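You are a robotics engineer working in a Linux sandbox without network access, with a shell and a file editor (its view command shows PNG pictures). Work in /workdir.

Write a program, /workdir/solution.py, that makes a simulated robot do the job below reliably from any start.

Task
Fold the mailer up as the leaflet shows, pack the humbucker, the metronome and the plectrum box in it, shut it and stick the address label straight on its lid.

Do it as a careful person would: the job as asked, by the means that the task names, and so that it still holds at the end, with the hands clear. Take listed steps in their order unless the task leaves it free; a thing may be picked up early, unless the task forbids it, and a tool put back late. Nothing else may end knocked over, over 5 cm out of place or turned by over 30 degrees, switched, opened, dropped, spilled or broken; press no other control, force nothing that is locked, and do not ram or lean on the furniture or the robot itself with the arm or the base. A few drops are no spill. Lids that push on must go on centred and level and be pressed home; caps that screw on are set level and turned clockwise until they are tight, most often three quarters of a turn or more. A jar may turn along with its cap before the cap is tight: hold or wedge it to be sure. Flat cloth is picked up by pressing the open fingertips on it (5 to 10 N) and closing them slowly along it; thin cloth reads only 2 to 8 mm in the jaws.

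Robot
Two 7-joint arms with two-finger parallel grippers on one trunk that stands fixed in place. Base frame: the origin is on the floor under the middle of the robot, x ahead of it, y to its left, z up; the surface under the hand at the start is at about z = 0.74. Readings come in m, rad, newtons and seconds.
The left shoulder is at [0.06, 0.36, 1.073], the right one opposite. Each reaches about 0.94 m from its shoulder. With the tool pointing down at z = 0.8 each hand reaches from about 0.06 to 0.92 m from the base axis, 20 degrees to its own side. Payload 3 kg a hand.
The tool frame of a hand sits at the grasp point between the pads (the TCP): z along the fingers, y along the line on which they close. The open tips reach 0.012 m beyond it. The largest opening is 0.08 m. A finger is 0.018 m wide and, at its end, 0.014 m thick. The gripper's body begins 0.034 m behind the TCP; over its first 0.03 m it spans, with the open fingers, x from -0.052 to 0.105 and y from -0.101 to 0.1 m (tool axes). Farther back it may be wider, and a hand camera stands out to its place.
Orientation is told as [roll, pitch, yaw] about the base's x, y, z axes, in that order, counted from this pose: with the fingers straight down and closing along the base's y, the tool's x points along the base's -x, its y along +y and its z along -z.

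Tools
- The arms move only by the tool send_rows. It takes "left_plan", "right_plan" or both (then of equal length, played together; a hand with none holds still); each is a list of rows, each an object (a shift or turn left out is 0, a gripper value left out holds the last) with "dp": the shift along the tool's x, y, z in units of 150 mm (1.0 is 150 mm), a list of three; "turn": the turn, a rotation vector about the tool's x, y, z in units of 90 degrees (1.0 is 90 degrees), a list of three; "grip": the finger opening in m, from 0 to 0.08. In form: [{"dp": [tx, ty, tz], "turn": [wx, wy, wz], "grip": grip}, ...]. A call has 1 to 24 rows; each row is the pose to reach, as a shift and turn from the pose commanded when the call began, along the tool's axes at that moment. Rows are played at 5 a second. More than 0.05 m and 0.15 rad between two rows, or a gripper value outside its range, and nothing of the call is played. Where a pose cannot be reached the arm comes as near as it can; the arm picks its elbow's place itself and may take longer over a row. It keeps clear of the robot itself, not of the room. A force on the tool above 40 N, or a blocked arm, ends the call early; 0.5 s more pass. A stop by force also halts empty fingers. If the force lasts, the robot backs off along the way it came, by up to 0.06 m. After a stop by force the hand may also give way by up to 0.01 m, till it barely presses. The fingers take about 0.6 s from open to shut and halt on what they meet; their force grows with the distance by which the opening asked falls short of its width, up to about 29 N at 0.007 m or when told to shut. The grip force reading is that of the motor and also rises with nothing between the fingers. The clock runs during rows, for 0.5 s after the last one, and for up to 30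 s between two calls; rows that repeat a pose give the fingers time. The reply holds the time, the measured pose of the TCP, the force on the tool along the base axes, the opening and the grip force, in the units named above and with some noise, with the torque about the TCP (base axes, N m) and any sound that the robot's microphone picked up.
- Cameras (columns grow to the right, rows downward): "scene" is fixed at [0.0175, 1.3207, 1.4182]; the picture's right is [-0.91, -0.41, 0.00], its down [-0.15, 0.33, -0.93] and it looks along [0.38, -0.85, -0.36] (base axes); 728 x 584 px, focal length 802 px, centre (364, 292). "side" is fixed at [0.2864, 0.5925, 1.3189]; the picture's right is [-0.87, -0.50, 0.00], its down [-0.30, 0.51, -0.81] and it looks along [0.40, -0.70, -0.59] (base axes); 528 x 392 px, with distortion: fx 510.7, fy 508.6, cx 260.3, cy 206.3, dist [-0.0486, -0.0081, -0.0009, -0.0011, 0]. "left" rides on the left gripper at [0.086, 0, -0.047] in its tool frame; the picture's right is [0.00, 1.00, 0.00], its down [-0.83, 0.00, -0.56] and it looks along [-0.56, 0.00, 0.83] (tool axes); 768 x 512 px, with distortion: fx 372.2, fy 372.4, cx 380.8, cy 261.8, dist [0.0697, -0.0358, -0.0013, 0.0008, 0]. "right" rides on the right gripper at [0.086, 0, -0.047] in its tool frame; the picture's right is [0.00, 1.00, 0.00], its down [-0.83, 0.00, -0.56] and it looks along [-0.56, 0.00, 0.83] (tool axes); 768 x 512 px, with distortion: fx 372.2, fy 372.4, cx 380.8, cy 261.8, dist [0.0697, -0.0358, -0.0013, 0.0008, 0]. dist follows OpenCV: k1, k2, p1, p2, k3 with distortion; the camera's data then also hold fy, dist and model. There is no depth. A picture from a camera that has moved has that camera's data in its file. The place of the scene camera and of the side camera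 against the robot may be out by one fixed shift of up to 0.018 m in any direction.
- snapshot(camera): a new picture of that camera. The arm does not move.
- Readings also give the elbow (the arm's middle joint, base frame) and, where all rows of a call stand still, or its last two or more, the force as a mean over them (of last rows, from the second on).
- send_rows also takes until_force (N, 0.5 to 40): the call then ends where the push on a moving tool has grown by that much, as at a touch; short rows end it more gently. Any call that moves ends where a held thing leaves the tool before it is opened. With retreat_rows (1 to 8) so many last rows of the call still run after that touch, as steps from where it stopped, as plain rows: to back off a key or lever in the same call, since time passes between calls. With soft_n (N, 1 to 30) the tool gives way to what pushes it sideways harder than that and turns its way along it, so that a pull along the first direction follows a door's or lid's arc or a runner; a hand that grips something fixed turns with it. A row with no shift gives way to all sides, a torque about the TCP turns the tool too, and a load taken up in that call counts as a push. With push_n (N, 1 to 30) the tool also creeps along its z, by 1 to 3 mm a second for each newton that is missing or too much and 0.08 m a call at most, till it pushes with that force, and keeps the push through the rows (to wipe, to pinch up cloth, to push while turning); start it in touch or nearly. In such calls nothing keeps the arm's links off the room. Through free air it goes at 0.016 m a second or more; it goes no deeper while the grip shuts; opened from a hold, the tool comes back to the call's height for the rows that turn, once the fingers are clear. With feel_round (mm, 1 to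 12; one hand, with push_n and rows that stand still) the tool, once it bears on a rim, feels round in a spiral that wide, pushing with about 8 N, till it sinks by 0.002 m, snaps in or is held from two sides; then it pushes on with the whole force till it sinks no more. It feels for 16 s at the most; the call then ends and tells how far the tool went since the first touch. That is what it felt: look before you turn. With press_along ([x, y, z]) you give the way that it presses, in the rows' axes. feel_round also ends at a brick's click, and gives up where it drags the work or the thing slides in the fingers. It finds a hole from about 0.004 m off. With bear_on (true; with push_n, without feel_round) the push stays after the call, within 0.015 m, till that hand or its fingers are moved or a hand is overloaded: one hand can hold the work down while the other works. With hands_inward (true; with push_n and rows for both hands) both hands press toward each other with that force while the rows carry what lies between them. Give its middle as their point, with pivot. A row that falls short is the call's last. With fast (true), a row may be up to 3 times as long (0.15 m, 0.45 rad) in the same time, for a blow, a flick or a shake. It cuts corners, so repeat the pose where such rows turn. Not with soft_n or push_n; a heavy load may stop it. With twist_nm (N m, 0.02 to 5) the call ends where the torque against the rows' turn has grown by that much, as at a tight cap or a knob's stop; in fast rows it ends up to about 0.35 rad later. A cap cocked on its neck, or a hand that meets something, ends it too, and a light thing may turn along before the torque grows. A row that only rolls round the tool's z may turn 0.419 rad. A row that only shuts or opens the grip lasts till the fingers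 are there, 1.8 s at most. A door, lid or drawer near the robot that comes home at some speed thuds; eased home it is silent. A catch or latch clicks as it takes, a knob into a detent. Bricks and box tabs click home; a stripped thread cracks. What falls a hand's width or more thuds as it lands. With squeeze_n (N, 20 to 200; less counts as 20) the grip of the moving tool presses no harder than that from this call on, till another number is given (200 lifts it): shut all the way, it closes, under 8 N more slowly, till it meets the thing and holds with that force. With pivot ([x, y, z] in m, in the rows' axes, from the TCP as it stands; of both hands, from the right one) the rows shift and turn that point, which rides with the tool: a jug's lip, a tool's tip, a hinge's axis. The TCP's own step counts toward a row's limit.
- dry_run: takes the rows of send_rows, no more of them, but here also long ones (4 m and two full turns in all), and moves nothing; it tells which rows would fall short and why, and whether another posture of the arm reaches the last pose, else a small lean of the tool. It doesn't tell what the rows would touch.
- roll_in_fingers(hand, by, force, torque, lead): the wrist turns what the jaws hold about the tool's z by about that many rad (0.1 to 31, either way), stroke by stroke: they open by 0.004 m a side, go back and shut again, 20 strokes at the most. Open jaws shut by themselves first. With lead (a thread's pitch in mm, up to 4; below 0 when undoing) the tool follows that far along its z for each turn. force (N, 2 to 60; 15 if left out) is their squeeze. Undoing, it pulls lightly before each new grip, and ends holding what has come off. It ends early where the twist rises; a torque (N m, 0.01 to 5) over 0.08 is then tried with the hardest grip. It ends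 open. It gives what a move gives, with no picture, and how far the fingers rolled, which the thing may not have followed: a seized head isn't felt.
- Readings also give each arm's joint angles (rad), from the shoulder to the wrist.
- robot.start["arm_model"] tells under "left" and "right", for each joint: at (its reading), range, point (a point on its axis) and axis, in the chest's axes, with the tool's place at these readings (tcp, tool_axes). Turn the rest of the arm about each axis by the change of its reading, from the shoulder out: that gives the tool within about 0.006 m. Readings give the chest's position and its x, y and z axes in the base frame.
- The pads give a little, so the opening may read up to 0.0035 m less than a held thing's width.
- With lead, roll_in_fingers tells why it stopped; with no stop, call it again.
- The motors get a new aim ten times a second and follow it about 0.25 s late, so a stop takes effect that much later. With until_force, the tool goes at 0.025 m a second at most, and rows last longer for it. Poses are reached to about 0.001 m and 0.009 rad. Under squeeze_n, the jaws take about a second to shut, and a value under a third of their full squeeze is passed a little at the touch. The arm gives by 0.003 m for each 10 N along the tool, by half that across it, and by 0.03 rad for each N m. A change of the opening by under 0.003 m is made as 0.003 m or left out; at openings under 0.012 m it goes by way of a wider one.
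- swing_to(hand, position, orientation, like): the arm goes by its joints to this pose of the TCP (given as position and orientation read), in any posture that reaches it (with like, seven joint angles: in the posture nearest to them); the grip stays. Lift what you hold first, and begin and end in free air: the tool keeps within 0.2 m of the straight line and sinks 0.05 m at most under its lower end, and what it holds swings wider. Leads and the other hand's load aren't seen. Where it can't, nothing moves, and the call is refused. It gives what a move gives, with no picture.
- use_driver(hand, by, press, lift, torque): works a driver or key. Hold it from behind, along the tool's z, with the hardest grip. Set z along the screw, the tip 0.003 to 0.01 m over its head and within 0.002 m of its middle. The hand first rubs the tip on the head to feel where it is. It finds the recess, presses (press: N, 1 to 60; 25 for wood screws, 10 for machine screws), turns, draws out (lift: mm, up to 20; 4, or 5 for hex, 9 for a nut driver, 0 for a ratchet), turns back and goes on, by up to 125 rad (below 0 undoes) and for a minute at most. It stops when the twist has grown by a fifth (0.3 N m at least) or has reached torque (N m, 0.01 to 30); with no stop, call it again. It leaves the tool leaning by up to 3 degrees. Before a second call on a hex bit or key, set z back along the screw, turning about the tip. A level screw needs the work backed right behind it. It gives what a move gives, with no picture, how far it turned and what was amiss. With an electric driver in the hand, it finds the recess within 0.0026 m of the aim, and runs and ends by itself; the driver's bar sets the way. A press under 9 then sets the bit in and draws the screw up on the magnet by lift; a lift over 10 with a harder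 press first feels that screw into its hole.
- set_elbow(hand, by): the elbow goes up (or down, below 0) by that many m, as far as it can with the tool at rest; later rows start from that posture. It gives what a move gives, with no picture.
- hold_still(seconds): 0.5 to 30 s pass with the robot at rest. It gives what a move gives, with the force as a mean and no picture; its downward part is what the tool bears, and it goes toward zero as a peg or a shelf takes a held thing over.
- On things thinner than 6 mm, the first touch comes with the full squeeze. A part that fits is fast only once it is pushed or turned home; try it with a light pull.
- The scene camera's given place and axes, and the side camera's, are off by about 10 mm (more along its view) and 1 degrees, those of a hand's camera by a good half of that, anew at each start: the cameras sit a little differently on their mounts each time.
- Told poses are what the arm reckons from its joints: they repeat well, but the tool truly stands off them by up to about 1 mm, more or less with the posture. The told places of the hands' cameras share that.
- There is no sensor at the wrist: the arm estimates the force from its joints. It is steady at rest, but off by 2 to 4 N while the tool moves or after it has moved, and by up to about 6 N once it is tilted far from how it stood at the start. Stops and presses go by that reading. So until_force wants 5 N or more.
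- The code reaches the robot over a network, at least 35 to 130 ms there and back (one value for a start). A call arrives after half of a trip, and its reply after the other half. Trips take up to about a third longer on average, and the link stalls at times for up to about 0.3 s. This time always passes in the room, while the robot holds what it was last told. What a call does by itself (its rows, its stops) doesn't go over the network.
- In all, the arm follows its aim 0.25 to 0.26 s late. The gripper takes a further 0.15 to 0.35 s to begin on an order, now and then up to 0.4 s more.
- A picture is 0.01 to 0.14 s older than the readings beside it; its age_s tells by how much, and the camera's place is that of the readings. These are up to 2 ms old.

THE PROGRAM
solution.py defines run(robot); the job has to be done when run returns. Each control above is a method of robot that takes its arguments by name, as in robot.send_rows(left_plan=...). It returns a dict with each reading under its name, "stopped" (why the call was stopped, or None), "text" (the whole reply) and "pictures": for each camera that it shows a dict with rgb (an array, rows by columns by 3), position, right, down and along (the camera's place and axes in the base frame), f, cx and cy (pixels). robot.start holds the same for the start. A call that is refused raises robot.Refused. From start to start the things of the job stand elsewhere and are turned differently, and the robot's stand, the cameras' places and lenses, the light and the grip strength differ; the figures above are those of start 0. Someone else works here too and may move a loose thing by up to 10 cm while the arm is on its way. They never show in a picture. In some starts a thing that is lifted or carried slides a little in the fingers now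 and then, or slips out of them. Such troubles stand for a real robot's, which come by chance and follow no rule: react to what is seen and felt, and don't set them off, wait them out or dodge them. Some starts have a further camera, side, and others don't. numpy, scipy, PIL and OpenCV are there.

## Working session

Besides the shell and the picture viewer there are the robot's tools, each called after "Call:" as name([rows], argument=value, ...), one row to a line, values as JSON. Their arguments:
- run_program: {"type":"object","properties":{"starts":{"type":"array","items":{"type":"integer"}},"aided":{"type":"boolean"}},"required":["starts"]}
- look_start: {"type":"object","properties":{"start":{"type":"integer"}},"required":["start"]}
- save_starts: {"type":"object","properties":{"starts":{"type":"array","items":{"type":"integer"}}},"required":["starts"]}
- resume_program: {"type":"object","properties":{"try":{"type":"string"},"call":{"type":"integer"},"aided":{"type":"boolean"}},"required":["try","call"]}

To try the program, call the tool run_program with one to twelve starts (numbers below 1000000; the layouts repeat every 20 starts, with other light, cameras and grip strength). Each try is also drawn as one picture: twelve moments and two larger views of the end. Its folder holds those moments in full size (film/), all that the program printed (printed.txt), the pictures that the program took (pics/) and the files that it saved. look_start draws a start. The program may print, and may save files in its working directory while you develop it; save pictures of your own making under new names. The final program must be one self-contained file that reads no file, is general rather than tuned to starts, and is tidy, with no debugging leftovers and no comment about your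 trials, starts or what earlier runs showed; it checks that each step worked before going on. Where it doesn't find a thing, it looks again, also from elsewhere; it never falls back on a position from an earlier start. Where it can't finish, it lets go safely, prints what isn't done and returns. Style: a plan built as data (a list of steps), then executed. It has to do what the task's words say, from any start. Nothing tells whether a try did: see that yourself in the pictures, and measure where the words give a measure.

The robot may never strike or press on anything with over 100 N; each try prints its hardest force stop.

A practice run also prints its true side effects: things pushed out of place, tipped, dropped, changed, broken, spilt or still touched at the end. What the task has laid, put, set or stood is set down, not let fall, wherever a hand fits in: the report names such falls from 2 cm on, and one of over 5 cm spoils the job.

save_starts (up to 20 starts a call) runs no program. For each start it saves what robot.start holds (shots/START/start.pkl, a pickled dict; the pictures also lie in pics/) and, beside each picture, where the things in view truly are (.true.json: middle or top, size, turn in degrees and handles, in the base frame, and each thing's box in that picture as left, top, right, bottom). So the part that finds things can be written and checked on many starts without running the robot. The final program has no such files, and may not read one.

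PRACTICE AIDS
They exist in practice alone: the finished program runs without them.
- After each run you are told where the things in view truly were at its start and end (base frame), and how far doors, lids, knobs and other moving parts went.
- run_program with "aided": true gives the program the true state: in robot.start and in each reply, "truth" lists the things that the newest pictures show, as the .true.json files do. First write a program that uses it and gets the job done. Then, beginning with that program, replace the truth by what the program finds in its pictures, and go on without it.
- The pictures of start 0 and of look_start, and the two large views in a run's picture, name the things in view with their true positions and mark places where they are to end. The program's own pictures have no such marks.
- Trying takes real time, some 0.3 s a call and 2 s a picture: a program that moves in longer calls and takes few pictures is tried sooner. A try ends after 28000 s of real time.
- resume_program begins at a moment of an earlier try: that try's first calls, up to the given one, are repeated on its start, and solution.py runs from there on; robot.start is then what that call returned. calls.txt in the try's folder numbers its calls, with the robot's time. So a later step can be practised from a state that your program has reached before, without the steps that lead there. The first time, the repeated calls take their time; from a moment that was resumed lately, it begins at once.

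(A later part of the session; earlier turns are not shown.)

```bash
cd /workdir && cat src/h_pack.py src/i_label.py src/j_plan.py
```

```text
# ---------------------------------------------------------------- packing

# Where each item's middle comes to lie, clear of the lid's wings, and how far in front of it the fingers take it.
Berth = namedtuple("Berth", "u v shift")
BERTHS = {"humbucker": Berth(-41.5, 2, 8), "metronome": Berth(27.5, 22, 6), "plectrum box": Berth(28, -22, 0)}
FARTHEST = -6                   # the open lid lets the hand go no farther back


def before_lid(job):
    """How far forward the hand keeps while it is higher than the walls, since the lid leans in."""
    return np.interp(job.angles["lid"], (6, 26), (-30, -82))


def above_box(box, grip=80):
    return in_box(box, 0, -45, 180, grip)


def place_in(box, u, v):
    return vec(*box.point(u, v, 0)[:2], box.yaw + 90)


def fetch(job, name, shift, goal):
    """Bring an item to the goal, and pick it up again when it slips."""
    for _ in range(6):
        if carry(job, name, shift, goal):
            return
        put_down(job, name)
    raise Trouble(f"the {name} keeps slipping out of the fingers")


def push_back(arms, box, u, v):
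    """Come down behind the front wall and push what lies there back to v, with both fingertips."""
    arms.go("left", *[in_box(box, u, -34.5, z, 30) for z in (82, 82, 82, 60)])
    if not arms.go("left", in_box(box, u, -34.5, 13), step=5, until_force=8):
        arms.go("left", in_box(box, u, v - 9, 13), step=4)
        arms.go("left", in_box(box, u, v - 17, 13), in_box(box, u, v - 17, 60))
    arms.go("left", in_box(box, u, -30, 82))


def pack(job, name):
    """Carry an item low to the mailer, lift it over the side wall and set it down."""
    keep_in_place(job)
    arms, box, (u, v, shift) = job.arms, job.box(), BERTHS[name]
    arms.travel("left", in_box(box, -230, before_lid(job), 200))
    fetch(job, name, shift, place_in(box, -215, shift + before_lid(job)))
    if not job.glance("right"):
        put_down(job, name)
        raise Trouble("the mailer has been moved")
    stand, ahead = min(v - shift, FARTHEST), before_lid(job)
    *above, inside = [in_box(box, u, min(stand, v), z) for v, z in ((ahead, 82), (-12, 72), (-11, 60), (stand, 11))]
    way = [in_box(box, -215, ahead, CARRY_Z), in_box(box, -210, ahead, 82), *above[:2]]
    arms.go("left", *way, step=45)
    if holds(job, name):
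        arms.go("left", above[2], inside, step=5, until_force=8)
    z = box.local(arms.aim["left"].p)[2] - TIP
    if z > 34 or not holds(job, name):
        arms.go("left", *above[::-1], *way[1::-1])
        put_down(job, name)
        raise Trouble(f"the {name} was not set down in the box")
    arms.grip("left", arms.opening("left") + 5)
    job.packed.add(name)
    arms.go("left", in_box(box, u, stand - 1, z + 15), step=5)
    arms.go("left", *above[::-1])
    if stand < v - shift:
        push_back(arms, box, u, v - ITEMS[name].length / 2)
    arms.go("left", above_box(box))


def is_packed(job, name):
    """Whether the item shows where it was set down or else, by its colour, anywhere in the box."""
    box, berth = job.box(), BERTHS[name]
    views = job.views_from({"left": above_box(box)})
    place = place_in(box, berth.u, berth.v)
    if name not in job.packed or not shows_in_box(views, name, place, (10, 10, 0)):
        if not shows_in_box(views, name, place_in(box, 0, 0), (30, 60, 89), by_colour=True):
            return False
    job.items[name] = place
    return True


# ---------------------------------------------------------------- wings, tuck flap and lid

# The way of the front finger's pad round a wing's crease: u, its distance ahead of the lid, its height, the opening.
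WING_WAY = [(150, -34, 105, 24), (118, -30, 100, 24), (118, -14, 100, 24), (117, -2, 100, 28), (113, 9, 100, 36),
            (106, 18, 100, 46), (98, 24, 102, 52), (89, 28, 104, 52), (80, 30, 106, 46), (72, 29, 108, 36),
            (65, 26, 110, 29), (60, 21, 110, 23), (57, 16, 110, 17.5), (56, 14, 110, 16)]


def fold_wing(job, side):
    """One hand holds the box by its front wall; the other leads the wing round and squeezes it against the lid."""
    arms, end = job.arms, job.box(side)
    hold = Frame(*end.point(60, 0, 0)[:2], end.yaw, side)
    way = [end.at((u, 51.5 - ahead, z), 180, 74, y=-grip / 2, grip=grip) for u, ahead, z, grip in WING_WAY]
    outside = end.at((200, 30, 190), 180, 74, grip=24)
    arms.go(end.hand, station(end), step=45)
    take_front_wall(arms, hold)
    arms.go(end.other, on_front_wall(hold, down=5))
    arms.swing(end.hand, outside, "lean out")
    arms.go(end.hand, *way[:2])
    arms.go(end.hand, *way[2:], step=5)
    arms.wait(6)
    arms.go(end.hand, *way[:5:-1], step=5)
    arms.go(end.hand, end.at((150, 27, 110), 180, 74, y=-26), outside)
    arms.swing(end.hand, station(end))
    leave_front_wall(arms, hold)
    job.angles.update({end.hand + " lid wing": 94, "lid": 2})


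def on_lid(lid, length, out=0):
    """The point (v, z) that far along the lid and off its middle plane, the lid shut by that angle."""
    return (51.5, TOP - 1.3) + length * unit(90 + lid) + out * unit(lid)


def on_tuck(lid, tuck, length, out=0):
    return on_lid(lid, 99.7) + length * unit(90 + lid + tuck) + out * unit(lid + tuck)


def fork(box, point, lean, grip, finger=0, u=0):
    """Closing across the lid. Finger 1 aims the pad of the rear finger, -1 that of the front one."""
    return box.at((u, *point), 0, lean, -90, y=-finger * grip / 2, grip=grip)


def ridge(box, lid, tuck, on_flap, on_top, gap):
    """One fingertip on the tuck flap and the other on the lid."""
    front, rear = on_tuck(lid, tuck, on_flap, HINGE), on_lid(lid, on_top, HINGE + gap)
    return fork(box, front, bearing(rear - front), np.linalg.norm(rear - front), -1)


@contextmanager
def held_down(job):
    """Meanwhile the left hand presses the box down by its left wall."""
    arms, box = job.arms, job.box()

    def on_wall(z):
        return box.at((-95.5 - 0.7 * max(z - 4, 0), 0, TOP + z), 0, 76, 180, x=-9, grip=68)

    arms.go("left", box.at((-260, 0, 230), 0), step=45)
    arms.swing("left", box.at((-230, 0, 200), 0, 76, 180, grip=68), "lean out")
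    bear(arms, "left", on_wall, 22, 50)
    yield arms, box
    unbear(arms, "left", on_wall, 60)
    arms.go("left", box.at((-230, 0, 200), 0, 76, 180))
    arms.swing("left", station(job.box(-1)))


def crease_tuck_flap(job):
    """Pinch the flap and turn it forward, as far as the hand can lean."""
    def pinching(lid, tuck, down):
        return fork(box, on_tuck(lid, tuck, 2) - (0, down), lid + tuck, 0)

    lid, tuck = job.angles["lid"], job.angles.get("tuck flap", 0)
    with held_down(job) as (arms, box):
        arms.go("right", fork(box, (0, 260), 0, 50, u=190),
                *[fork(box, on_tuck(lid, tuck, up), lid + tuck, 50) for up in (86, 4)], step=45)
        arms.pinch("right", "the tuck flap")
        arms.go("right", *[pinching(min(a / 2, 9), a, 2.5) for a in np.linspace(tuck, 51, 8)])
        arms.wait(2)
        arms.go("right", pinching(6, 38, 1), pinching(2.5, 26, 1))
        arms.go("right", *[fork(box, on_tuck(2, 28, 4), 30, 30)] * 3, fork(box, on_tuck(2, 28, 62), 30, 30),
                fork(box, (0, 250), 0, 30))
    job.angles.update({"lid": 3, "tuck flap": 26})


def fold_tuck_flap(job):
    """Press the creased flap's edge down with the shut fingertips."""
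    def on_edge(lid, tuck, up):
        return fork(box, on_tuck(lid, tuck, 46) + (0, HINGE + up + 14 * max(0, math.tan(math.radians(tuck - 90)))), 0, 0)

    lid, tuck = job.angles["lid"], job.angles["tuck flap"]
    with held_down(job) as (arms, box):
        arms.go("right", fork(box, (0, 250), 0, 0, u=190), on_edge(lid, tuck, 45), on_edge(lid, tuck, 10))
        arms.go("right", on_edge(lid, tuck, -4), step=4)
        arms.go("right", *[on_edge(*angles, -4) for angles in np.linspace((lid, tuck), (1, 50), 7)[1:]])
        arms.go("right", *[on_edge(1, a, np.interp(a, (50, 90), (-4, -1))) for a in np.linspace(50, 100, 7)[1:]])
        arms.go("right", on_edge(1, 80, 0), on_edge(1, 60, 0), on_edge(1, 50, 10), fork(box, (20, 240), 0, 0))
    job.angles.update({"lid": 2, "tuck flap": 50})


# Tucking in: the angles of lid and flap, the fingertips' places on flap and lid, and the rear one's gap.
TUCKING = [(52, 56, 29, 86, 0), (52, 80, 29, 76, 3), (53, 100, 29, 68, 4), (55, 118, 29, 64, 4),
           (60, 118, 29, 64, 4), (66, 117, 29, 64, 4), (70, 115, 28, 66, 3), (73, 110, 25, 68, 0),
           (77, 100, 20, 70, 0), (80, 85, 15, 72, 0)]


def shut_lid(job):
    """Push the lid half shut, squeeze the flap under it, lead that in behind the front wall and press the lid home."""
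    with held_down(job) as (arms, box):
        arms.go("right", fork(box, (66, 230), 0, 80, 1, u=150), fork(box, (66, 220), 0, 80, 1), fork(box, (66, 146), 0, 80, 1))
        if arms.go("right", *[fork(box, on_lid(a, 88, HINGE), -a / 2, 80, 1) for a in np.linspace(0, 52, 7)], until_force=11):
            raise Trouble("a wing of the lid is caught on the side wall")
        arms.go("right", *[fork(box, on_lid(52, 88, HINGE), -26, 42, 1)] * 3)
        for row in TUCKING:
            arms.go("right", ridge(box, *row), step=6)
        for lid, length, lean in ((82, 73, 6), (88, 76, 0), (91, 80, 0)):
            arms.go("right", fork(box, on_lid(lid, length, HINGE), lean, 60, 1), step=5)
        arms.wait(5)
        arms.go("right", fork(box, (-28, 70), 0, 60, 1), fork(box, (-28, 130), 0, 60, 1), fork(box, (0, 210), 0, 60), step=10)
    job.angles.update({"back wall": 90, "lid": 90, "tuck flap": 90, "left lid wing": 90, "right lid wing": 90})

# ---------------------------------------------------------------- the label

GRIPPED = -31                   # where along the label's free edge the fingers take it
STICK_AT = (17, -2)             # where the label is laid on the lid


def on_label(label, bend, angle, grip=0, gap=0, back=0, pitch=None):
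    """The lower pad under the label's free part, which rises at that angle from its bend (v, z).

    The hand also leans in sideways, which keeps the wrist away from the shoulder.
    """
    edge = (GRIPPED, *(bend + 20 * unit(180 - angle) - (gap, 0)))
    pose = label.at(edge, 0, 90 - (pitch or angle), -90, y=grip / 2, back=back - 12, grip=grip)
    return swivel(pose, label.point(*edge), pose.R[:, 1], 30)


def beside_feeder(feeder, height, grip):
    pose = on_label(feeder, (0, height), 90, grip)
    return pose._replace(p=vec(max(pose.p[0], 500), pose.p[1] + 60, pose.p[2]))


def sight_label(job):
    """Tells whether the feeder holds the label out."""
    job.arms.swing("right", beside_feeder(Frame(*job.label), 170, 80), "lean in")
    for height, reach in ((170, 130), (270, 200)):
        job.arms.go("right", beside_feeder(Frame(*job.label), height, 80))
        job.arms.wait(0.5)
        place = find_feeder([job.view("right")], job.label, (reach, reach, 45))
        if place is not None:
            job.label = place
            return True
    return False


def peel_label(job):
    """Bend the label's free part up with one pad, pinch it, and roll the label off the feeder."""
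    arms, feeder = job.arms, Frame(*job.label)

    def bent(angle, grip=80, gap=0, back=0):    # any steeper than 72, and the open upper finger would meet the feeder
        return on_label(feeder, (-10, FEEDER_TOP - 0.5), angle, grip, gap, back, max(angle, 72))

    arms.go("right", beside_feeder(feeder, 130, 80), bent(-20, 80, 5, 35), bent(-20, 80, 5))
    arms.go("right", *map(bent, np.linspace(0, 72, 10)), step=4)
    arms.go("right", *[bent(np.interp(grip, (0, 50), (90, 72)), grip) for grip in (*range(75, 10, -5), 0, 0, 0, 0)])
    rolled = [swivel(bent(90, 0), feeder.point(-13, 0, FEEDER_TOP), feeder.axes[:, 1], angle) for angle in range(2, 22, 2)]
    arms.go("right", *rolled, raised(rolled[-1], 8), step=2.5)
    arms.go("right", on_label(feeder, (15, FEEDER_TOP + 50), 90), step=5)
    arms.go("right", beside_feeder(feeder, 170, 0))


def label_in_hand(job, spot):
    """Where the label lies that the right hand holds with its far part flat on the lid."""
    job.arms.wait(0.5)
    solid = prism(oblong(-40, 40, -10, 30), TOP, TOP + 0.5)
    place, share = fit([job.view("right")], lambda place: [placed(solid, *place)], (spot.x, spot.y, spot.yaw),
                       (10, 10, 15), "white", "not white", (45, 24, 12, 6, 4))
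    if share < 0.3:
        raise Trouble("the label is not in the fingers")
    return place


def lay_label(job):
    """Lay the label's far part straight on the lid and, still pinching it, tack it on with the rear fingertip.

    That finger then holds it down farther back while the front one is drawn off its glue.
    """
    job.glance("left")
    arms, box = job.arms, job.box()
    target = spot = Frame(*box.point(*STICK_AT, 0)[:2], box.yaw)

    def laying(slope, pitch, grip=0):
        return on_label(spot, (30, TOP + 1) + 40 * unit(180 - slope), pitch, grip)

    def tack(grip):
        if not arms.go("right", raised(laying(0, 106, grip), -16), step=2, until_force=10):
            raise Trouble("the lid is not under the label")

    arms.travel("left", job.box(-1).at((380, 0, 280), 0, grip=80))
    arms.go("right", raised(laying(45, 90), 90))
    for last in (False, False, True):
        way = [raised(laying(45, 45), 25), *[laying(slope, 90 - slope) for slope in range(45, -1, -5)], laying(0, 106)]
        arms.go("right", *way, step=6)
        x, y, yaw = label_in_hand(job, spot) - (spot.x, spot.y, spot.yaw)
        spot_wanted = Frame(*(target.origin - spin(-yaw) @ (x, y, 0))[:2], target.yaw - yaw)
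        if last or abs(spot_wanted.yaw - spot.yaw) < 2 and np.linalg.norm(spot_wanted.origin - spot.origin) < 7:
            break
        arms.go("right", *way[::-1], step=6)
        spot = spot_wanted
    tack(0)
    arms.go("right", *[raised(laying(0, 90, grip), 1) for grip in (0, 0, 14, 20, 20)], raised(laying(0, 106, 20), 2), step=3)
    tack(20)
    held = raised(arms.aim["right"], -1.5)
    arms.go("right", *[Pose(held.p + held.R[:, 1] * (grip - 20) / 2, held.R, grip) for grip in range(20, 64, 4)])
    arms.go("right", raised(arms.aim["right"], 20), step=4)
    arms.go("right", raised(arms.aim["right"], 110))
    arms.travel("right", station(box))


def find_label_on_lid(job):
    views = job.views_from({"right": in_box(job.box(), 17, 20, 210, 80)})
    return find_label(views, job.place, (60, 30, 45), TOP)


def press_label(job):
    """Dab the whole label down with the shut fingertips, and see that it lies straight."""
    arms, place = job.arms, find_label_on_lid(job)
    if place is None:
        raise Trouble("the label is not on the lid")
    label = Frame(*place)
    arms.go("right", in_box(label, 0, 20, TOP + 60, 0))
    for v in (20, 0, -20):
        for u in (0, -26, 26):
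            arms.go("right", in_box(label, u, v, TOP + 12), in_box(label, u, v, TOP + 2))
            arms.go("right", in_box(label, u, v, TOP - 5), step=2, until_force=9)
            arms.go("right", in_box(label, u, v, TOP + 12))
    place = find_label_on_lid(job)
    job.labelled = place is not None and abs(wrap(place[2] - job.place[2], 180)) < 5
    arms.go("right", station(job.box()))


def stick_label(job):
    """A label that is no longer on the feeder may cling to a finger: then it is pinched again."""
    if sight_label(job):
        peel_label(job)
    else:
        job.arms.grip("right", 0)
    lay_label(job)


# ---------------------------------------------------------------- the plan

# What the step is for, how it is done, the creases that it changes, and how to tell that it worked.
Step = namedtuple("Step", "aim action arguments creases done")


def stands(crease, angle):
    return lambda job: job.angles.get(crease, 0) >= angle


PLAN = [
    Step("find the things", survey, (), None, lambda job: bool(job.sites)),
    Step("make room", make_room, (), None, room_is_made),
    Step("lay out the blank", lay_out_blank, (), None, blank_is_laid_out),
    Step("raise the back wall", raise_back_wall, (), ["back wall"], stands("back wall", 22)),
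    Step("fold the front wall", fold_front_wall, (), ["floor", "front wall"], stands("front wall", 68)),
    Step("fold the back wall", fold_back_wall, (), ["back wall"], stands("back wall", 70)),
    Step("bring the mailer within reach", push_away, (), None, within_reach),
    Step("fold and lock the left end", fold_end, (-1,), side_wall("left"), partial(is_locked, hand="left")),
    Step("fold and lock the right end", fold_end, (1,), side_wall("right"), partial(is_locked, hand="right")),
    *[Step("pack the " + name, pack, (name,), ["lid"], partial(is_packed, name=name)) for name in BERTHS],
    Step("fold the lid's left wing", fold_wing, (-1,), ["lid", "left lid wing"], stands("left lid wing", 70)),
    Step("fold the lid's right wing", fold_wing, (1,), ["lid", "right lid wing"], stands("right lid wing", 70)),
    Step("crease the tuck flap", crease_tuck_flap, (), ["lid", "tuck flap"], stands("tuck flap", 16)),
    Step("fold the tuck flap", fold_tuck_flap, (), ["lid", "tuck flap"], stands("tuck flap", 38)),
    Step("shut the lid", shut_lid, (), ["lid", "tuck flap"], stands("lid", 84)),
    Step("lay the label on the lid", stick_label, (), [], lambda job: find_label_on_lid(job) is not None),
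    Step("press the label on straight", press_label, (), None, lambda job: job.labelled),
]


def guarded(job, aim, action, *arguments):
    """What the action gives. When it runs into trouble, the hands let go and back off."""
    try:
        return action(job, *arguments)
    except Trouble as trouble:
        print(f"Trouble while trying to {aim}: {trouble}")
        job.back_off()
        return None


def check(job, step):
    if step.creases is not None:
        job.look(*step.creases)
    return bool(step.done(job))


def carry_out(job, step):
    """Try a step up to three times, for as long as its outcome can be seen. Tells whether it worked."""
    for _ in range(3):
        guarded(job, step.aim, step.action, *step.arguments)
        for _ in range(2):
            done = guarded(job, "see the outcome", check, step)
            if done is not None:
                break
        if done is not False:
            return bool(done)
    return False


def run(robot):
    job, steps = Job(robot), list(PLAN)
    while steps and carry_out(job, steps[0]):
        del steps[0]
    if steps:
        job.back_off()
        print("Not done: " + ", ".join(step.aim for step in steps))
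    else:
        print("The mailer is packed, shut and labelled.")
```

```bash
cd /workdir && cat src/g_fold.py src/x_dev.py src/x_label.py src/x_lock.py src/x_exp.py build.sh
```

```text
# ---------------------------------------------------------------- front and back walls
# Card springs back to about 0.6 of its fold, so each crease is folded well past square and held there.

def bear(arms, hand, above, force, height, drag=(0, 0, 0)):
    """Keep pressing the mailer down; above gives the hand's pose at a height over its touch."""
    low = above(-5)._replace(p=above(-5).p + drag)
    arms.go(hand, above(height), above(4))
    arms.go(hand, above(0), low, step=3)
    arms.go(hand, low, low, low, push_n=force, bear_on=True, press_along=(-low.R[2]).tolist())


def unbear(arms, hand, above, height):
    arms.go(hand, above(20))
    arms.wait(0.5)
    arms.sync(hand)
    arms.go(hand, above(height))


def in_box(box, u, v, z, grip=None):
    return box.at((u, v, z), -90, grip=grip)


def on_floor(box):
    return lambda z: box.at((-52, -4, CARD + z), -90, 22, 90, x=-9, grip=78)


def beside_lid(box, point):
    return box.at(point, -80, 55, 10, y=-40, grip=80)


def under_lid(box, angle, u=64):
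    """One finger under the lid while lid and back wall stand at that angle."""
    return beside_lid(box, (u, *((51.5, HINGE) + 170 * unit(angle) + 13 * unit(angle - 90))))


def keep_at_edge(job):
    """Lay the blank out anew if it has strayed."""
    x, y, yaw = job.place - job.sites["front"]
    if abs(x) > 14 or abs(y) > 40 or abs(wrap(yaw)) > 8:
        lay_out_blank(job)


def raise_back_wall(job):
    """Tip the blank over the table's edge, get a finger under the lid, and lift it."""
    keep_at_edge(job)
    arms, box = job.arms, job.box()
    arm_length = 96 - (box.point(-50, 0, 0)[0] - job.edge)

    def lever(z):
        return box.at((-50, -96, CARD + z), -90, x=-9, grip=30)

    arms.both({"left": [lever(60), lever(4)], "right": [beside_lid(box, (140, 140, 170)), beside_lid(box, (108, 218, 130))]})
    arms.go("left", lever(-arm_length * math.tan(math.radians(15)) - 1.5), step=2)
    arms.go("right", beside_lid(box, (108, 218, 34)), beside_lid(box, (62, 218, 34)), under_lid(box, 17))
    arms.go("left", lever(0), lever(3), lever(50))
    bear(arms, "left", on_floor(box), 28, 55, (-2, 0, 0))
    arms.go("right", *[under_lid(box, a) for a in (28, 37, 46, 54, 63, 72, 50, 35, 22)],
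            under_lid(box, 22, 104), beside_lid(box, (150, 180, 170)))
    unbear(arms, "left", on_floor(box), 120)
    job.angles["back wall"] = 25


def behind_front_wall(box, angle, gap=0):
    """The fingertip that pushes the front wall to that angle: first under its edge, then on its face."""
    along_wall, normal = unit(angle), unit(angle - 90)
    out, z = HINGE * normal + (53 * along_wall + 14 * unit(242) if angle < 62 else 39 * along_wall)
    return at_front(box, (30, -51.5 - out - gap, HINGE + z))


def at_front(box, point):
    return box.at(point, 90, 28, -90, x=9, y=-47, grip=80)


def fold_front_wall(job):
    keep_at_edge(job)
    arms, box = job.arms, job.box()
    way_in = [at_front(box, point) for point in ((160, -90, 130), (105, -84, 66), (35, -118, 25))]
    way_in[0].p[0] = max(way_in[0].p[0], 380)
    bear(arms, "left", on_floor(box), 28, 120)
    arms.swing("right", way_in[0], "lean back")
    arms.go("right", *way_in[1:], behind_front_wall(box, -4, 14),
            *[behind_front_wall(box, a) for a in np.linspace(-4, 143, 16)])
    arms.wait(10)
    arms.go("right", *[behind_front_wall(box, a) for a in (124, 105, 87, 68)], behind_front_wall(box, 68, 25), *way_in[::-1])
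    arms.swing("right", station(box))
    unbear(arms, "left", on_floor(box), 120)
    job.angles.update({"front wall": 80, "floor": job.angles["back wall"]})     # the lid's weight rocks it back


def fold_back_wall(job):
    arms, box = job.arms, job.box()
    start = np.clip(job.angles["back wall"] - 14, 17, 76)

    def on_side_wall(z):
        return box.at((-201, 0, CARD + z), 180, 10, 180, x=9, grip=68)

    arms.swing("left", on_side_wall(130), "lean out")
    bear(arms, "left", on_side_wall, 30, 70)
    arms.go("right", beside_lid(box, (130, 180, 170)), under_lid(box, start, 104),
            *[under_lid(box, a) for a in np.linspace(start, 152, 16)])
    arms.wait(25)
    arms.go("right", *[under_lid(box, a) for a in np.linspace(143, 78, 8)], under_lid(box, 78, 104),
            beside_lid(box, (170, 130, 220)))
    unbear(arms, "left", on_side_wall, 140)
    job.angles.update({"back wall": 82, "lid": 9})
    job.angles.pop("floor", 0)


def within_reach(job):
    return job.place[0] > 345


def push_away(job):
    """Push the mailer by its front wall, if it is too near the trunk for a hand to pinch that wall."""
    if not within_reach(job):
        here, there = (Frame(x, job.place[1], -90) for x in (job.place[0], 400))
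        job.arms.travel("left", in_box(here, 0, -90, 190, 80))
        job.arms.go("left", in_box(here, 0, -90, 20))
        job.arms.go("left", in_box(there, 0, -68, 20), step=12)
        job.arms.go("left", in_box(there, 0, -90, 20), in_box(there, 0, -90, 190))
        job.place = vec(there.x, there.y, there.yaw)
        job.look()


# ---------------------------------------------------------------- ears and side walls

def on_front_wall(end, wall=90, grip=None, back=0, down=0, ahead=0):
    """The other hand pinching the front wall, which stands at that angle."""
    pose = end.at((-63, -51.5 - ahead, 32.4 - down), 180, 22, 180, grip=grip, back=back)
    return swivel(pose, end.point(0, -51.5, HINGE), end.axes[:, 0], 90 - wall)


def above_front_wall(end, grip):
    """The way down to the front wall, in front of the lid's reach."""
    way = [on_front_wall(end, 90, grip, back, ahead=ahead) for back, ahead in ((90, 32), (38, 10), (12, 8))]
    return [raised(way[0], 60), *way]


def take_front_wall(arms, end):
    """Pinch the front wall, which stands it upright."""
    way = above_front_wall(end, 46)
    arms.swing(end.other, way[0], "lean out")
    arms.go(end.other, *way[1:], on_front_wall(end, 90, 34, 1, ahead=3), on_front_wall(end, 90, 20))
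    arms.pinch(end.other, "the front wall")


def leave_front_wall(arms, end):
    arms.go(end.other, on_front_wall(end))
    arms.grip(end.other, 32)
    arms.go(end.other, *above_front_wall(end, 32)[::-1])
    arms.swing(end.other, station(end.seen_from(-end.side)))


def slide(job, side, site):
    """Slide the pinched mailer to a site; the free hand goes along above it."""
    start, job.place = job.box(side), job.sites[site]
    end = job.box(side)
    job.arms.both({end.other: [on_front_wall(start, down=-1), on_front_wall(end, down=-1), on_front_wall(end)],
                   end.hand: [job.arms.aim[end.hand], station(end)]}, step=15)
    return end


def fold_front_ear(arms, end):
    def behind(angle, gap=0, z=27):
        normal = unit(angle - 90)
        point = (95, -51.5) + 31 * unit(angle) + normal * (HINGE + gap + np.abs(normal) @ (7, 9))
        return end.at((*point, z), -90, y=47, grip=80)

    arms.go(end.hand, behind(0, 8, 90), behind(0, 8), *map(behind, np.linspace(0, 148, 10)))
    arms.wait(3)
    arms.go(end.hand, behind(124), behind(99), behind(75), behind(75, 6, 90))


# By the ear's angle: the camera's bearing, the lean along u and against v, the opening, and the
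# fingertip's place along the ear, up the wall and off the ear.
BACK_EAR = [(0, 0, 36, 0, 80, 40, 26, 14), (30, -15, 38, 14, 80, 38, 26, 12), (55, -50, 34, 27, 60, 37, 28, 10),
            (75, -78, 26, 29, 20, 36, 29, 8), (100, -90, 21, 28, 10, 36, 29, 8), (150, -90, 19, 29, 10, 36, 29, 10)]


def fold_back_ear(arms, end, wall):
    up, inward, outward = vec(0, *unit(wall)), vec(0, *unit(wall + 90)), vec(1, 0, 0)

    def behind(angle, shift=(0, 0, 0), back=0):
        camera, lean_u, lean_v, grip, out, height, off = blend(BACK_EAR, angle)
        c, s = unit(angle)
        point = (95, 51.5, HINGE) + (outward * c + inward * s) * out + up * height + (outward * s - inward * c) * off
        return end.at(point + shift, camera, math.hypot(lean_u, lean_v), bearing((lean_u, -lean_v)),
                      y=grip / 2 + 7, grip=grip, back=back)

    arms.swing(end.hand, behind(0, (35, 0, 90)))
    arms.go(end.hand, behind(0, (35, 10, 0)), behind(0, (0, 10, 0)),
            *map(behind, (15, 30, 45, 63, 82, 100, 115, 130, 145)))
    arms.wait(6)
    arms.go(end.hand, behind(100), behind(85), behind(85, (15, 0, 0)), behind(85, (15, 0, 0), 70))
    arms.swing(end.hand, beside_end(end))


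def beside_end(end):
    return end.at((200, -20, 130), -90, 10, grip=0)


def draw_back_wall(arms, end):
    """Folding the ear pushes the back wall out: draw it in again by dragging the ear's top edge."""
    def on_ear(wall, radius):
        return end.at((97, *((51.5, HINGE) + radius * unit(wall + 38))), -90, 15, -90, x=-9, grip=0)

    arms.go(end.hand, on_ear(74, 100), on_ear(74, 60))
    arms.go(end.hand, on_ear(74, 54), *[on_ear(wall, 53.5) for wall in (76, 80, 84, 88, 90)], step=3)
    arms.go(end.hand, on_ear(90, 62), on_ear(88, 100), beside_end(end))


# The way of the fingertip that rolls a side wall over: u, z, the hand's lean and its opening.
ROLL = [(209, 16, 26, 0), (198, 27, 32, 0), (182, 41, 39, 0), (165, 56, 45, 0), (147, 69, 48, 10),
        (130, 77, 50, 45), (116, 76, 50, 60), (100, 74, 50, 55), (84, 74, 47, 48), (71, 74, 45, 42),
        (62, 60, 25, 42), (63, 45, 10, 38), (70, 30, 0, 30), (80, 22, 0, 20)]
TUCK_IN = [(72, 22), (68, 15), (76, 16), (80, 18), (84, 20), (88, 22), (91, 23)]
# Presses of the palm on the double wall: the palm's height, the opening, the lean and the shift outward.
# Lean and shift make the inner fingertip lead the tab across the floor to its slot.
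PRESSES = [(51, 12, 3, 2), (50, 12, 5, 3), (49, 12), (47, 12), (56, 12), (56, 0), (53, 0, 3),
           (51, 12, 3, 2), (48, 12, 5, 3), (47, 12), (45, 12)]


def rolling(end, u, z, lean, grip):
    return end.at((u, np.interp(lean, (5, 25), (-20, -28)), z), -90, lean, y=grip / 2, grip=grip)


def astride(end, palm, grip, lean=0, out=0):
    """A finger on each side of the double wall, with the palm at that height."""
    pose = end.at((99.7 - max(grip, 9.7) / 2 + out, -20, palm - 46), -90, grip=grip)
    return swivel(pose, end.point(95, 0, 35), end.axes[:, 1], -end.side * lean)


def roll_side_wall(arms, end, first):
    """Tip the mailer to get a finger under the side wall, and roll that up, over and down."""
    heel, angle = (212, 6) if first else (100, 9)
    tipped = swivel(on_front_wall(end, 85), end.point(-heel, 0, 0), end.axes[:, 1], -end.side * angle)
    path = [rolling(end, *row) for row in ROLL]
    outside = rolling(end, ROLL[0][0] + 25, *ROLL[0][1:])
    arms.both({end.other: [tipped], end.hand: [raised(outside, 80)]})
    arms.go(end.hand, outside)
    arms.both({end.other: [tipped, on_front_wall(end), on_front_wall(end, down=5)], end.hand: path[:2]}, step=8)
    for pose in path[2:]:
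        arms.go(end.hand, pose, step=12)


def square_up(arms, end):
    """Stand the back wall upright, keep it so by clamping its ear, and stand the front wall upright."""
    far = end.seen_from(-end.side)
    arms.go(end.hand, astride(end, 63, 16), astride(end, 56, 16), step=3)
    leave_front_wall(arms, end)
    arms.go(end.other, beside_lid(far, (150, 150, 190)), under_lid(far, 62, 110), under_lid(far, 62, 40), under_lid(far, 76, 40))
    arms.go(end.other, under_lid(far, 100, 40), step=10)
    arms.go(end.hand, *[astride(end, 56, 12.5)] * 3, step=3)
    arms.go(end.hand, *[astride(end, 56, 0)] * 2, step=3)
    arms.go(end.hand, *[astride(end, 52, 0, 2)] * 2, step=3)
    arms.go(end.other, under_lid(far, 76, 40), under_lid(far, 76, 110), station(far))
    take_front_wall(arms, end)
    arms.go(end.other, on_front_wall(end, 92), on_front_wall(end, 92, down=2))


def is_locked(job, hand):
    """A click tells that the tab of the end in hand has taken."""
    if job.arms.clicked:
        job.arms.clicked = False
        job.locked.update(side_wall(hand))
        job.angles.update(dict.fromkeys(["front wall", "back wall", *ears(hand), *job.locked], 90))
    return job.locked.issuperset(side_wall(hand))


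def lock_end(job, end):
    """Roll the side wall over the ears and press it down until its tab clicks."""
    arms, first = job.arms, not job.locked
    arms.clicked = False
    try:
        roll_side_wall(arms, end, first)
        if first and not arms.clicked:
            square_up(arms, end)
        elif not arms.clicked:
            arms.go(end.hand, *[rolling(end, u, z, 0, 105 - u) for u, z in TUCK_IN], step=3)
            arms.go(end.hand, astride(end, 69, 11), astride(end, 55, 11), step=3)
        for press in PRESSES:
            if not arms.clicked:
                arms.go(end.hand, *[astride(end, *press)] * 3, step=3)
    finally:
        job.angles.update(zip(side_wall(end.hand), (52, 38, 70)))
        is_locked(job, end.hand)
    arms.go(end.hand, astride(end, 60, 12), astride(end, 60, 30, out=8), astride(end, 115, 30, out=8),
            astride(end, 160, 30, out=60))
    arms.swing(end.hand, station(end))


def fold_end(job, side):
    """Fold in both ears of one end and lock its side wall over them."""
    arms = job.arms
    take_front_wall(arms, job.box(side))
    end = slide(job, side, job.box(side).hand)
    arms.go(end.other, on_front_wall(end, down=5))
    if end.hand + " back ear" not in job.angles:
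        fold_front_ear(arms, end)
        fold_back_ear(arms, end, min(job.angles["back wall"], 87))
        job.angles.update(dict.fromkeys(ears(end.hand), 84))
        if not job.locked:
            draw_back_wall(arms, end)
    lock_end(job, end)
    if all(hand + " inner wall" in job.locked for hand in HANDS):
        end = slide(job, side, "packing")
    leave_front_wall(arms, end)


def keep_in_place(job):
    """Slide the open box back to where it is packed, if it has strayed."""
    x, y, yaw = job.place - job.sites["packing"]
    if math.hypot(x, y) > 30 or abs(wrap(yaw)) > 8:
        take_front_wall(job.arms, job.box())
        leave_front_wall(job.arms, slide(job, 1, "packing"))
        job.look()


def ears(hand):
    return [f"{hand} {part} ear" for part in ("front", "back")]


def side_wall(hand):
    return [f"{hand} {part}" for part in ("outer wall", "wall top", "inner wall")]



# ================= development hooks
import pickle, time, os, traceback
np.set_printoptions(precision=1, suppress=True, linewidth=200)
CANDIDATES = [("063_start1", 10), ("063_start5", 5)]   # (folder, step)
RESUME = None
LAST = 99
TRUTH = {}; CALLS = [0]; LOG = []
_call = Arms.call
def call(self, control, **a):
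    CALLS[0] += 1
    reply = _call(self, control, **a)
    for t in reply.get("truth") or []: TRUTH[t["name"]] = t
    note = reply["stopped"] or ""
    if "click" in reply["text"] or "thud" in reply["text"]: note += " " + re.search(r"heard.*", reply["text"]).group(0)
    if "out of reach" in reply["text"]: note += " " + " / ".join(l for l in reply["text"].split("\n") if "reach" in l)[:400]
    who = "/".join(f.name for f in traceback.extract_stack()[:-1] if f.name not in ("_run_module_as_main", "_run_code", "both", "go", "run", "carry_out", "guarded", "check", "<module>", "<lambda>"))[-60:]
    if note and "as much as" not in note: print(f"   [{CALLS[0]}] {who}: {note}")
    r = self.reading
    with open("trace.txt", "a") as f:
        f.write(f"{CALLS[0]} {control} {who} t={r['time']} " + " ".join(f"{h[0].upper()} p{vec(*r[h+'_position'])*1000} F{vec(*r[h+'_ft_force'])} w{r[h+'_gripper_width']*1000:.1f} q{np.round(r[h+'_joint angles'],2).tolist()}" for h in HANDS) + f" {note}\n")
    return reply
Arms.call = call
def tp(name):
    t = TRUTH.get(name); return None if t is None else vec(t["centre"][0]*1000, t["centre"][1]*1000, t.get("yaw", 0))
short = lambda k: "".join(w[0] for w in k.split())
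def report(job):
    if job.place is None: return
    m = tp("mailer"); s = f"   mailer {job.place}" + (f" err {job.place - m}" if m is not None else "")
    s += " " + " ".join(f"{short(k)}{v:.0f}/{TRUTH.get('mailer ' + k, {}).get('now', float('nan')):.0f}" for k, v in job.angles.items())
    print(s + " | " + " ".join(f"{short(k[7:])}/{t['now']:.0f}" for k, t in TRUTH.items() if k[:7] == "mailer " and k[7:] not in job.angles and t.get("now", 0) > 3))
def report_items(job):
    print("   " + " ".join(f"{k[:4]} {p} true {tp(k)}" for k, p in [*job.items.items(), ("address label", job.label)]))
_label_in_hand = label_in_hand
def label_in_hand(job, spot):
    try: out = _label_in_hand(job, spot); print("   label in hand", out, "meant", vec(spot.x, spot.y, spot.yaw)); return out
    finally: print("   true label", {k: v for k, v in TRUTH.get("address label", {}).items() if k in ("centre", "yaw", "tilt", "foot_top_z")})
_find_label_on_lid = find_label_on_lid
def find_label_on_lid(job):
    out = _find_label_on_lid(job); print("   label on lid", out, {k: v for k, v in TRUTH.get("address label", {}).items() if k in ("centre", "yaw", "tilt", "foot_top_z")}); return out
_fit_mailer = fit_mailer
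def fit_mailer(*a):
    out = _fit_mailer(*a); print(f"   share {out[2]:.2f}") if out[2] < .86 else 0; return out
_carry_out = carry_out
def carry_out(job, step):
    i = next(i for i, s in enumerate(PLAN) if s is step)
    if RESUME and i < RESUME[1] or i > LAST: return i <= LAST
    if RESUME and i == RESUME[1]:
        state, CALLS[0] = pickle.load(open(f"/workdir/runs/{RESUME[0]}/state{i}.pkl", "rb"))
        for k, v in state.items():
            if k == "cameras": v = {h: Camera.__new__(Camera) for h in v}; [v[h].__dict__.update(state[k][h]) for h in v]
            if k in ("room", "bulky") and v is not None: v = Room(v)
            setattr(job, k, v)
        CALLS[0] += 1
    state = {k: v for k, v in job.__dict__.items() if k != "arms"}
    state.update(cameras={h: c.__dict__ for h, c in job.cameras.items()}, room=job.room and job.room.blocked, bulky=job.bulky and job.bulky.blocked)
    pickle.dump((state, CALLS[0]), open(f"state{i}.pkl", "wb"))
    print(f"== {i} {step.aim} (call {CALLS[0]}, t {job.arms.reading['time']:.0f})")
    try:
        return _carry_out(job, step)
    finally:
        report(job)
        if step.action in (survey, make_room, pack, stick_label, press_label): report_items(job)
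        if step.action is survey: print("   edge", job.edge, job.sites, [c.error for c in job.cameras.values()])
_run = run
def run(robot):
    global RESUME
    if robot.start["time"] > 1:
        def off(c):
            n = pickle.load(open(f"/workdir/runs/{c[0]}/state{c[1]}.pkl", "rb"))[1]
            line = next(l for l in open(f"/workdir/runs/{c[0]}/trace.txt") if l.startswith(f"{n} "))
            return abs(float(re.search(r"t=([\d.]+)", line).group(1)) - robot.start["time"])
        RESUME = min(CANDIDATES, key=off); print("resuming", RESUME, off(RESUME))
        model = pickle.load(open("/workdir/shots/1/start.pkl", "rb"))["arm_model"]
        fresh = robot.hold_still(seconds=0.5); robot.start.update(fresh, arm_model=model)
    try: _run(robot)
    except Exception: print(traceback.format_exc())
    print(" " * 3000)

# ================= label experiment
CANDIDATES = [("078_start101", 17)]
def peel_label(job): pass
def sight_label(job): return True
def tr(job, tag, snap=True):
    a = job.arms
    if snap: a.call("snapshot", camera="right")
    g = lambda k: TRUTH.get("mailer " + k, {}).get("now", float("nan"))
    print(f"{tag:22s} L{job.box(-1).local(a.pose('left').p)} F{a.force('left')} w{a.opening('left'):.1f} click {a.clicked} | " + (" ".join(f"{short(k)}{g(k):.1f}" for k in ["front wall", "back wall", *ears("left"), *side_wall("left")]) + f" {tp('mailer')}" if snap else ""))
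def start_lock(robot, folder="084_start200"):
    robot.start.update(arm_model=pickle.load(open("/workdir/shots/1/start.pkl", "rb"))["arm_model"])
    job = Job(robot); state, _ = pickle.load(open(f"/workdir/runs/{folder}/state7.pkl", "rb"))
    job.angles, job.sites = state["angles"], state["sites"]; job.place = job.sites["left"]
    end = job.box(-1)
    job.arms.aim = {"left": rolling(end, *ROLL[-1])._replace(grip=None), "right": on_front_wall(end, down=5)}
    return job, job.arms, end
def run(robot):
    try: experiment(*start_lock(robot))
    except Exception: print(traceback.format_exc())
def experiment(job, arms, end):
    square_up(arms, end); tr(job, "squared")
    for press in [(51, 12, 3, 2), (50, 12, 4, 2.5), (49, 12, 0, 0), (47, 12)]:
        arms.go(end.hand, *[astride(end, *press)] * 3, step=3); tr(job, str(press))
        if arms.clicked: break
#!/bin/bash
# build.sh [dev files...] : concatenates the sources (and dev files) into solution.py
cd /workdir; cat src/[a-j]_*.py "$@" > solution.py; python3 -c "import ast;ast.parse(open('solution.py').read())"
```

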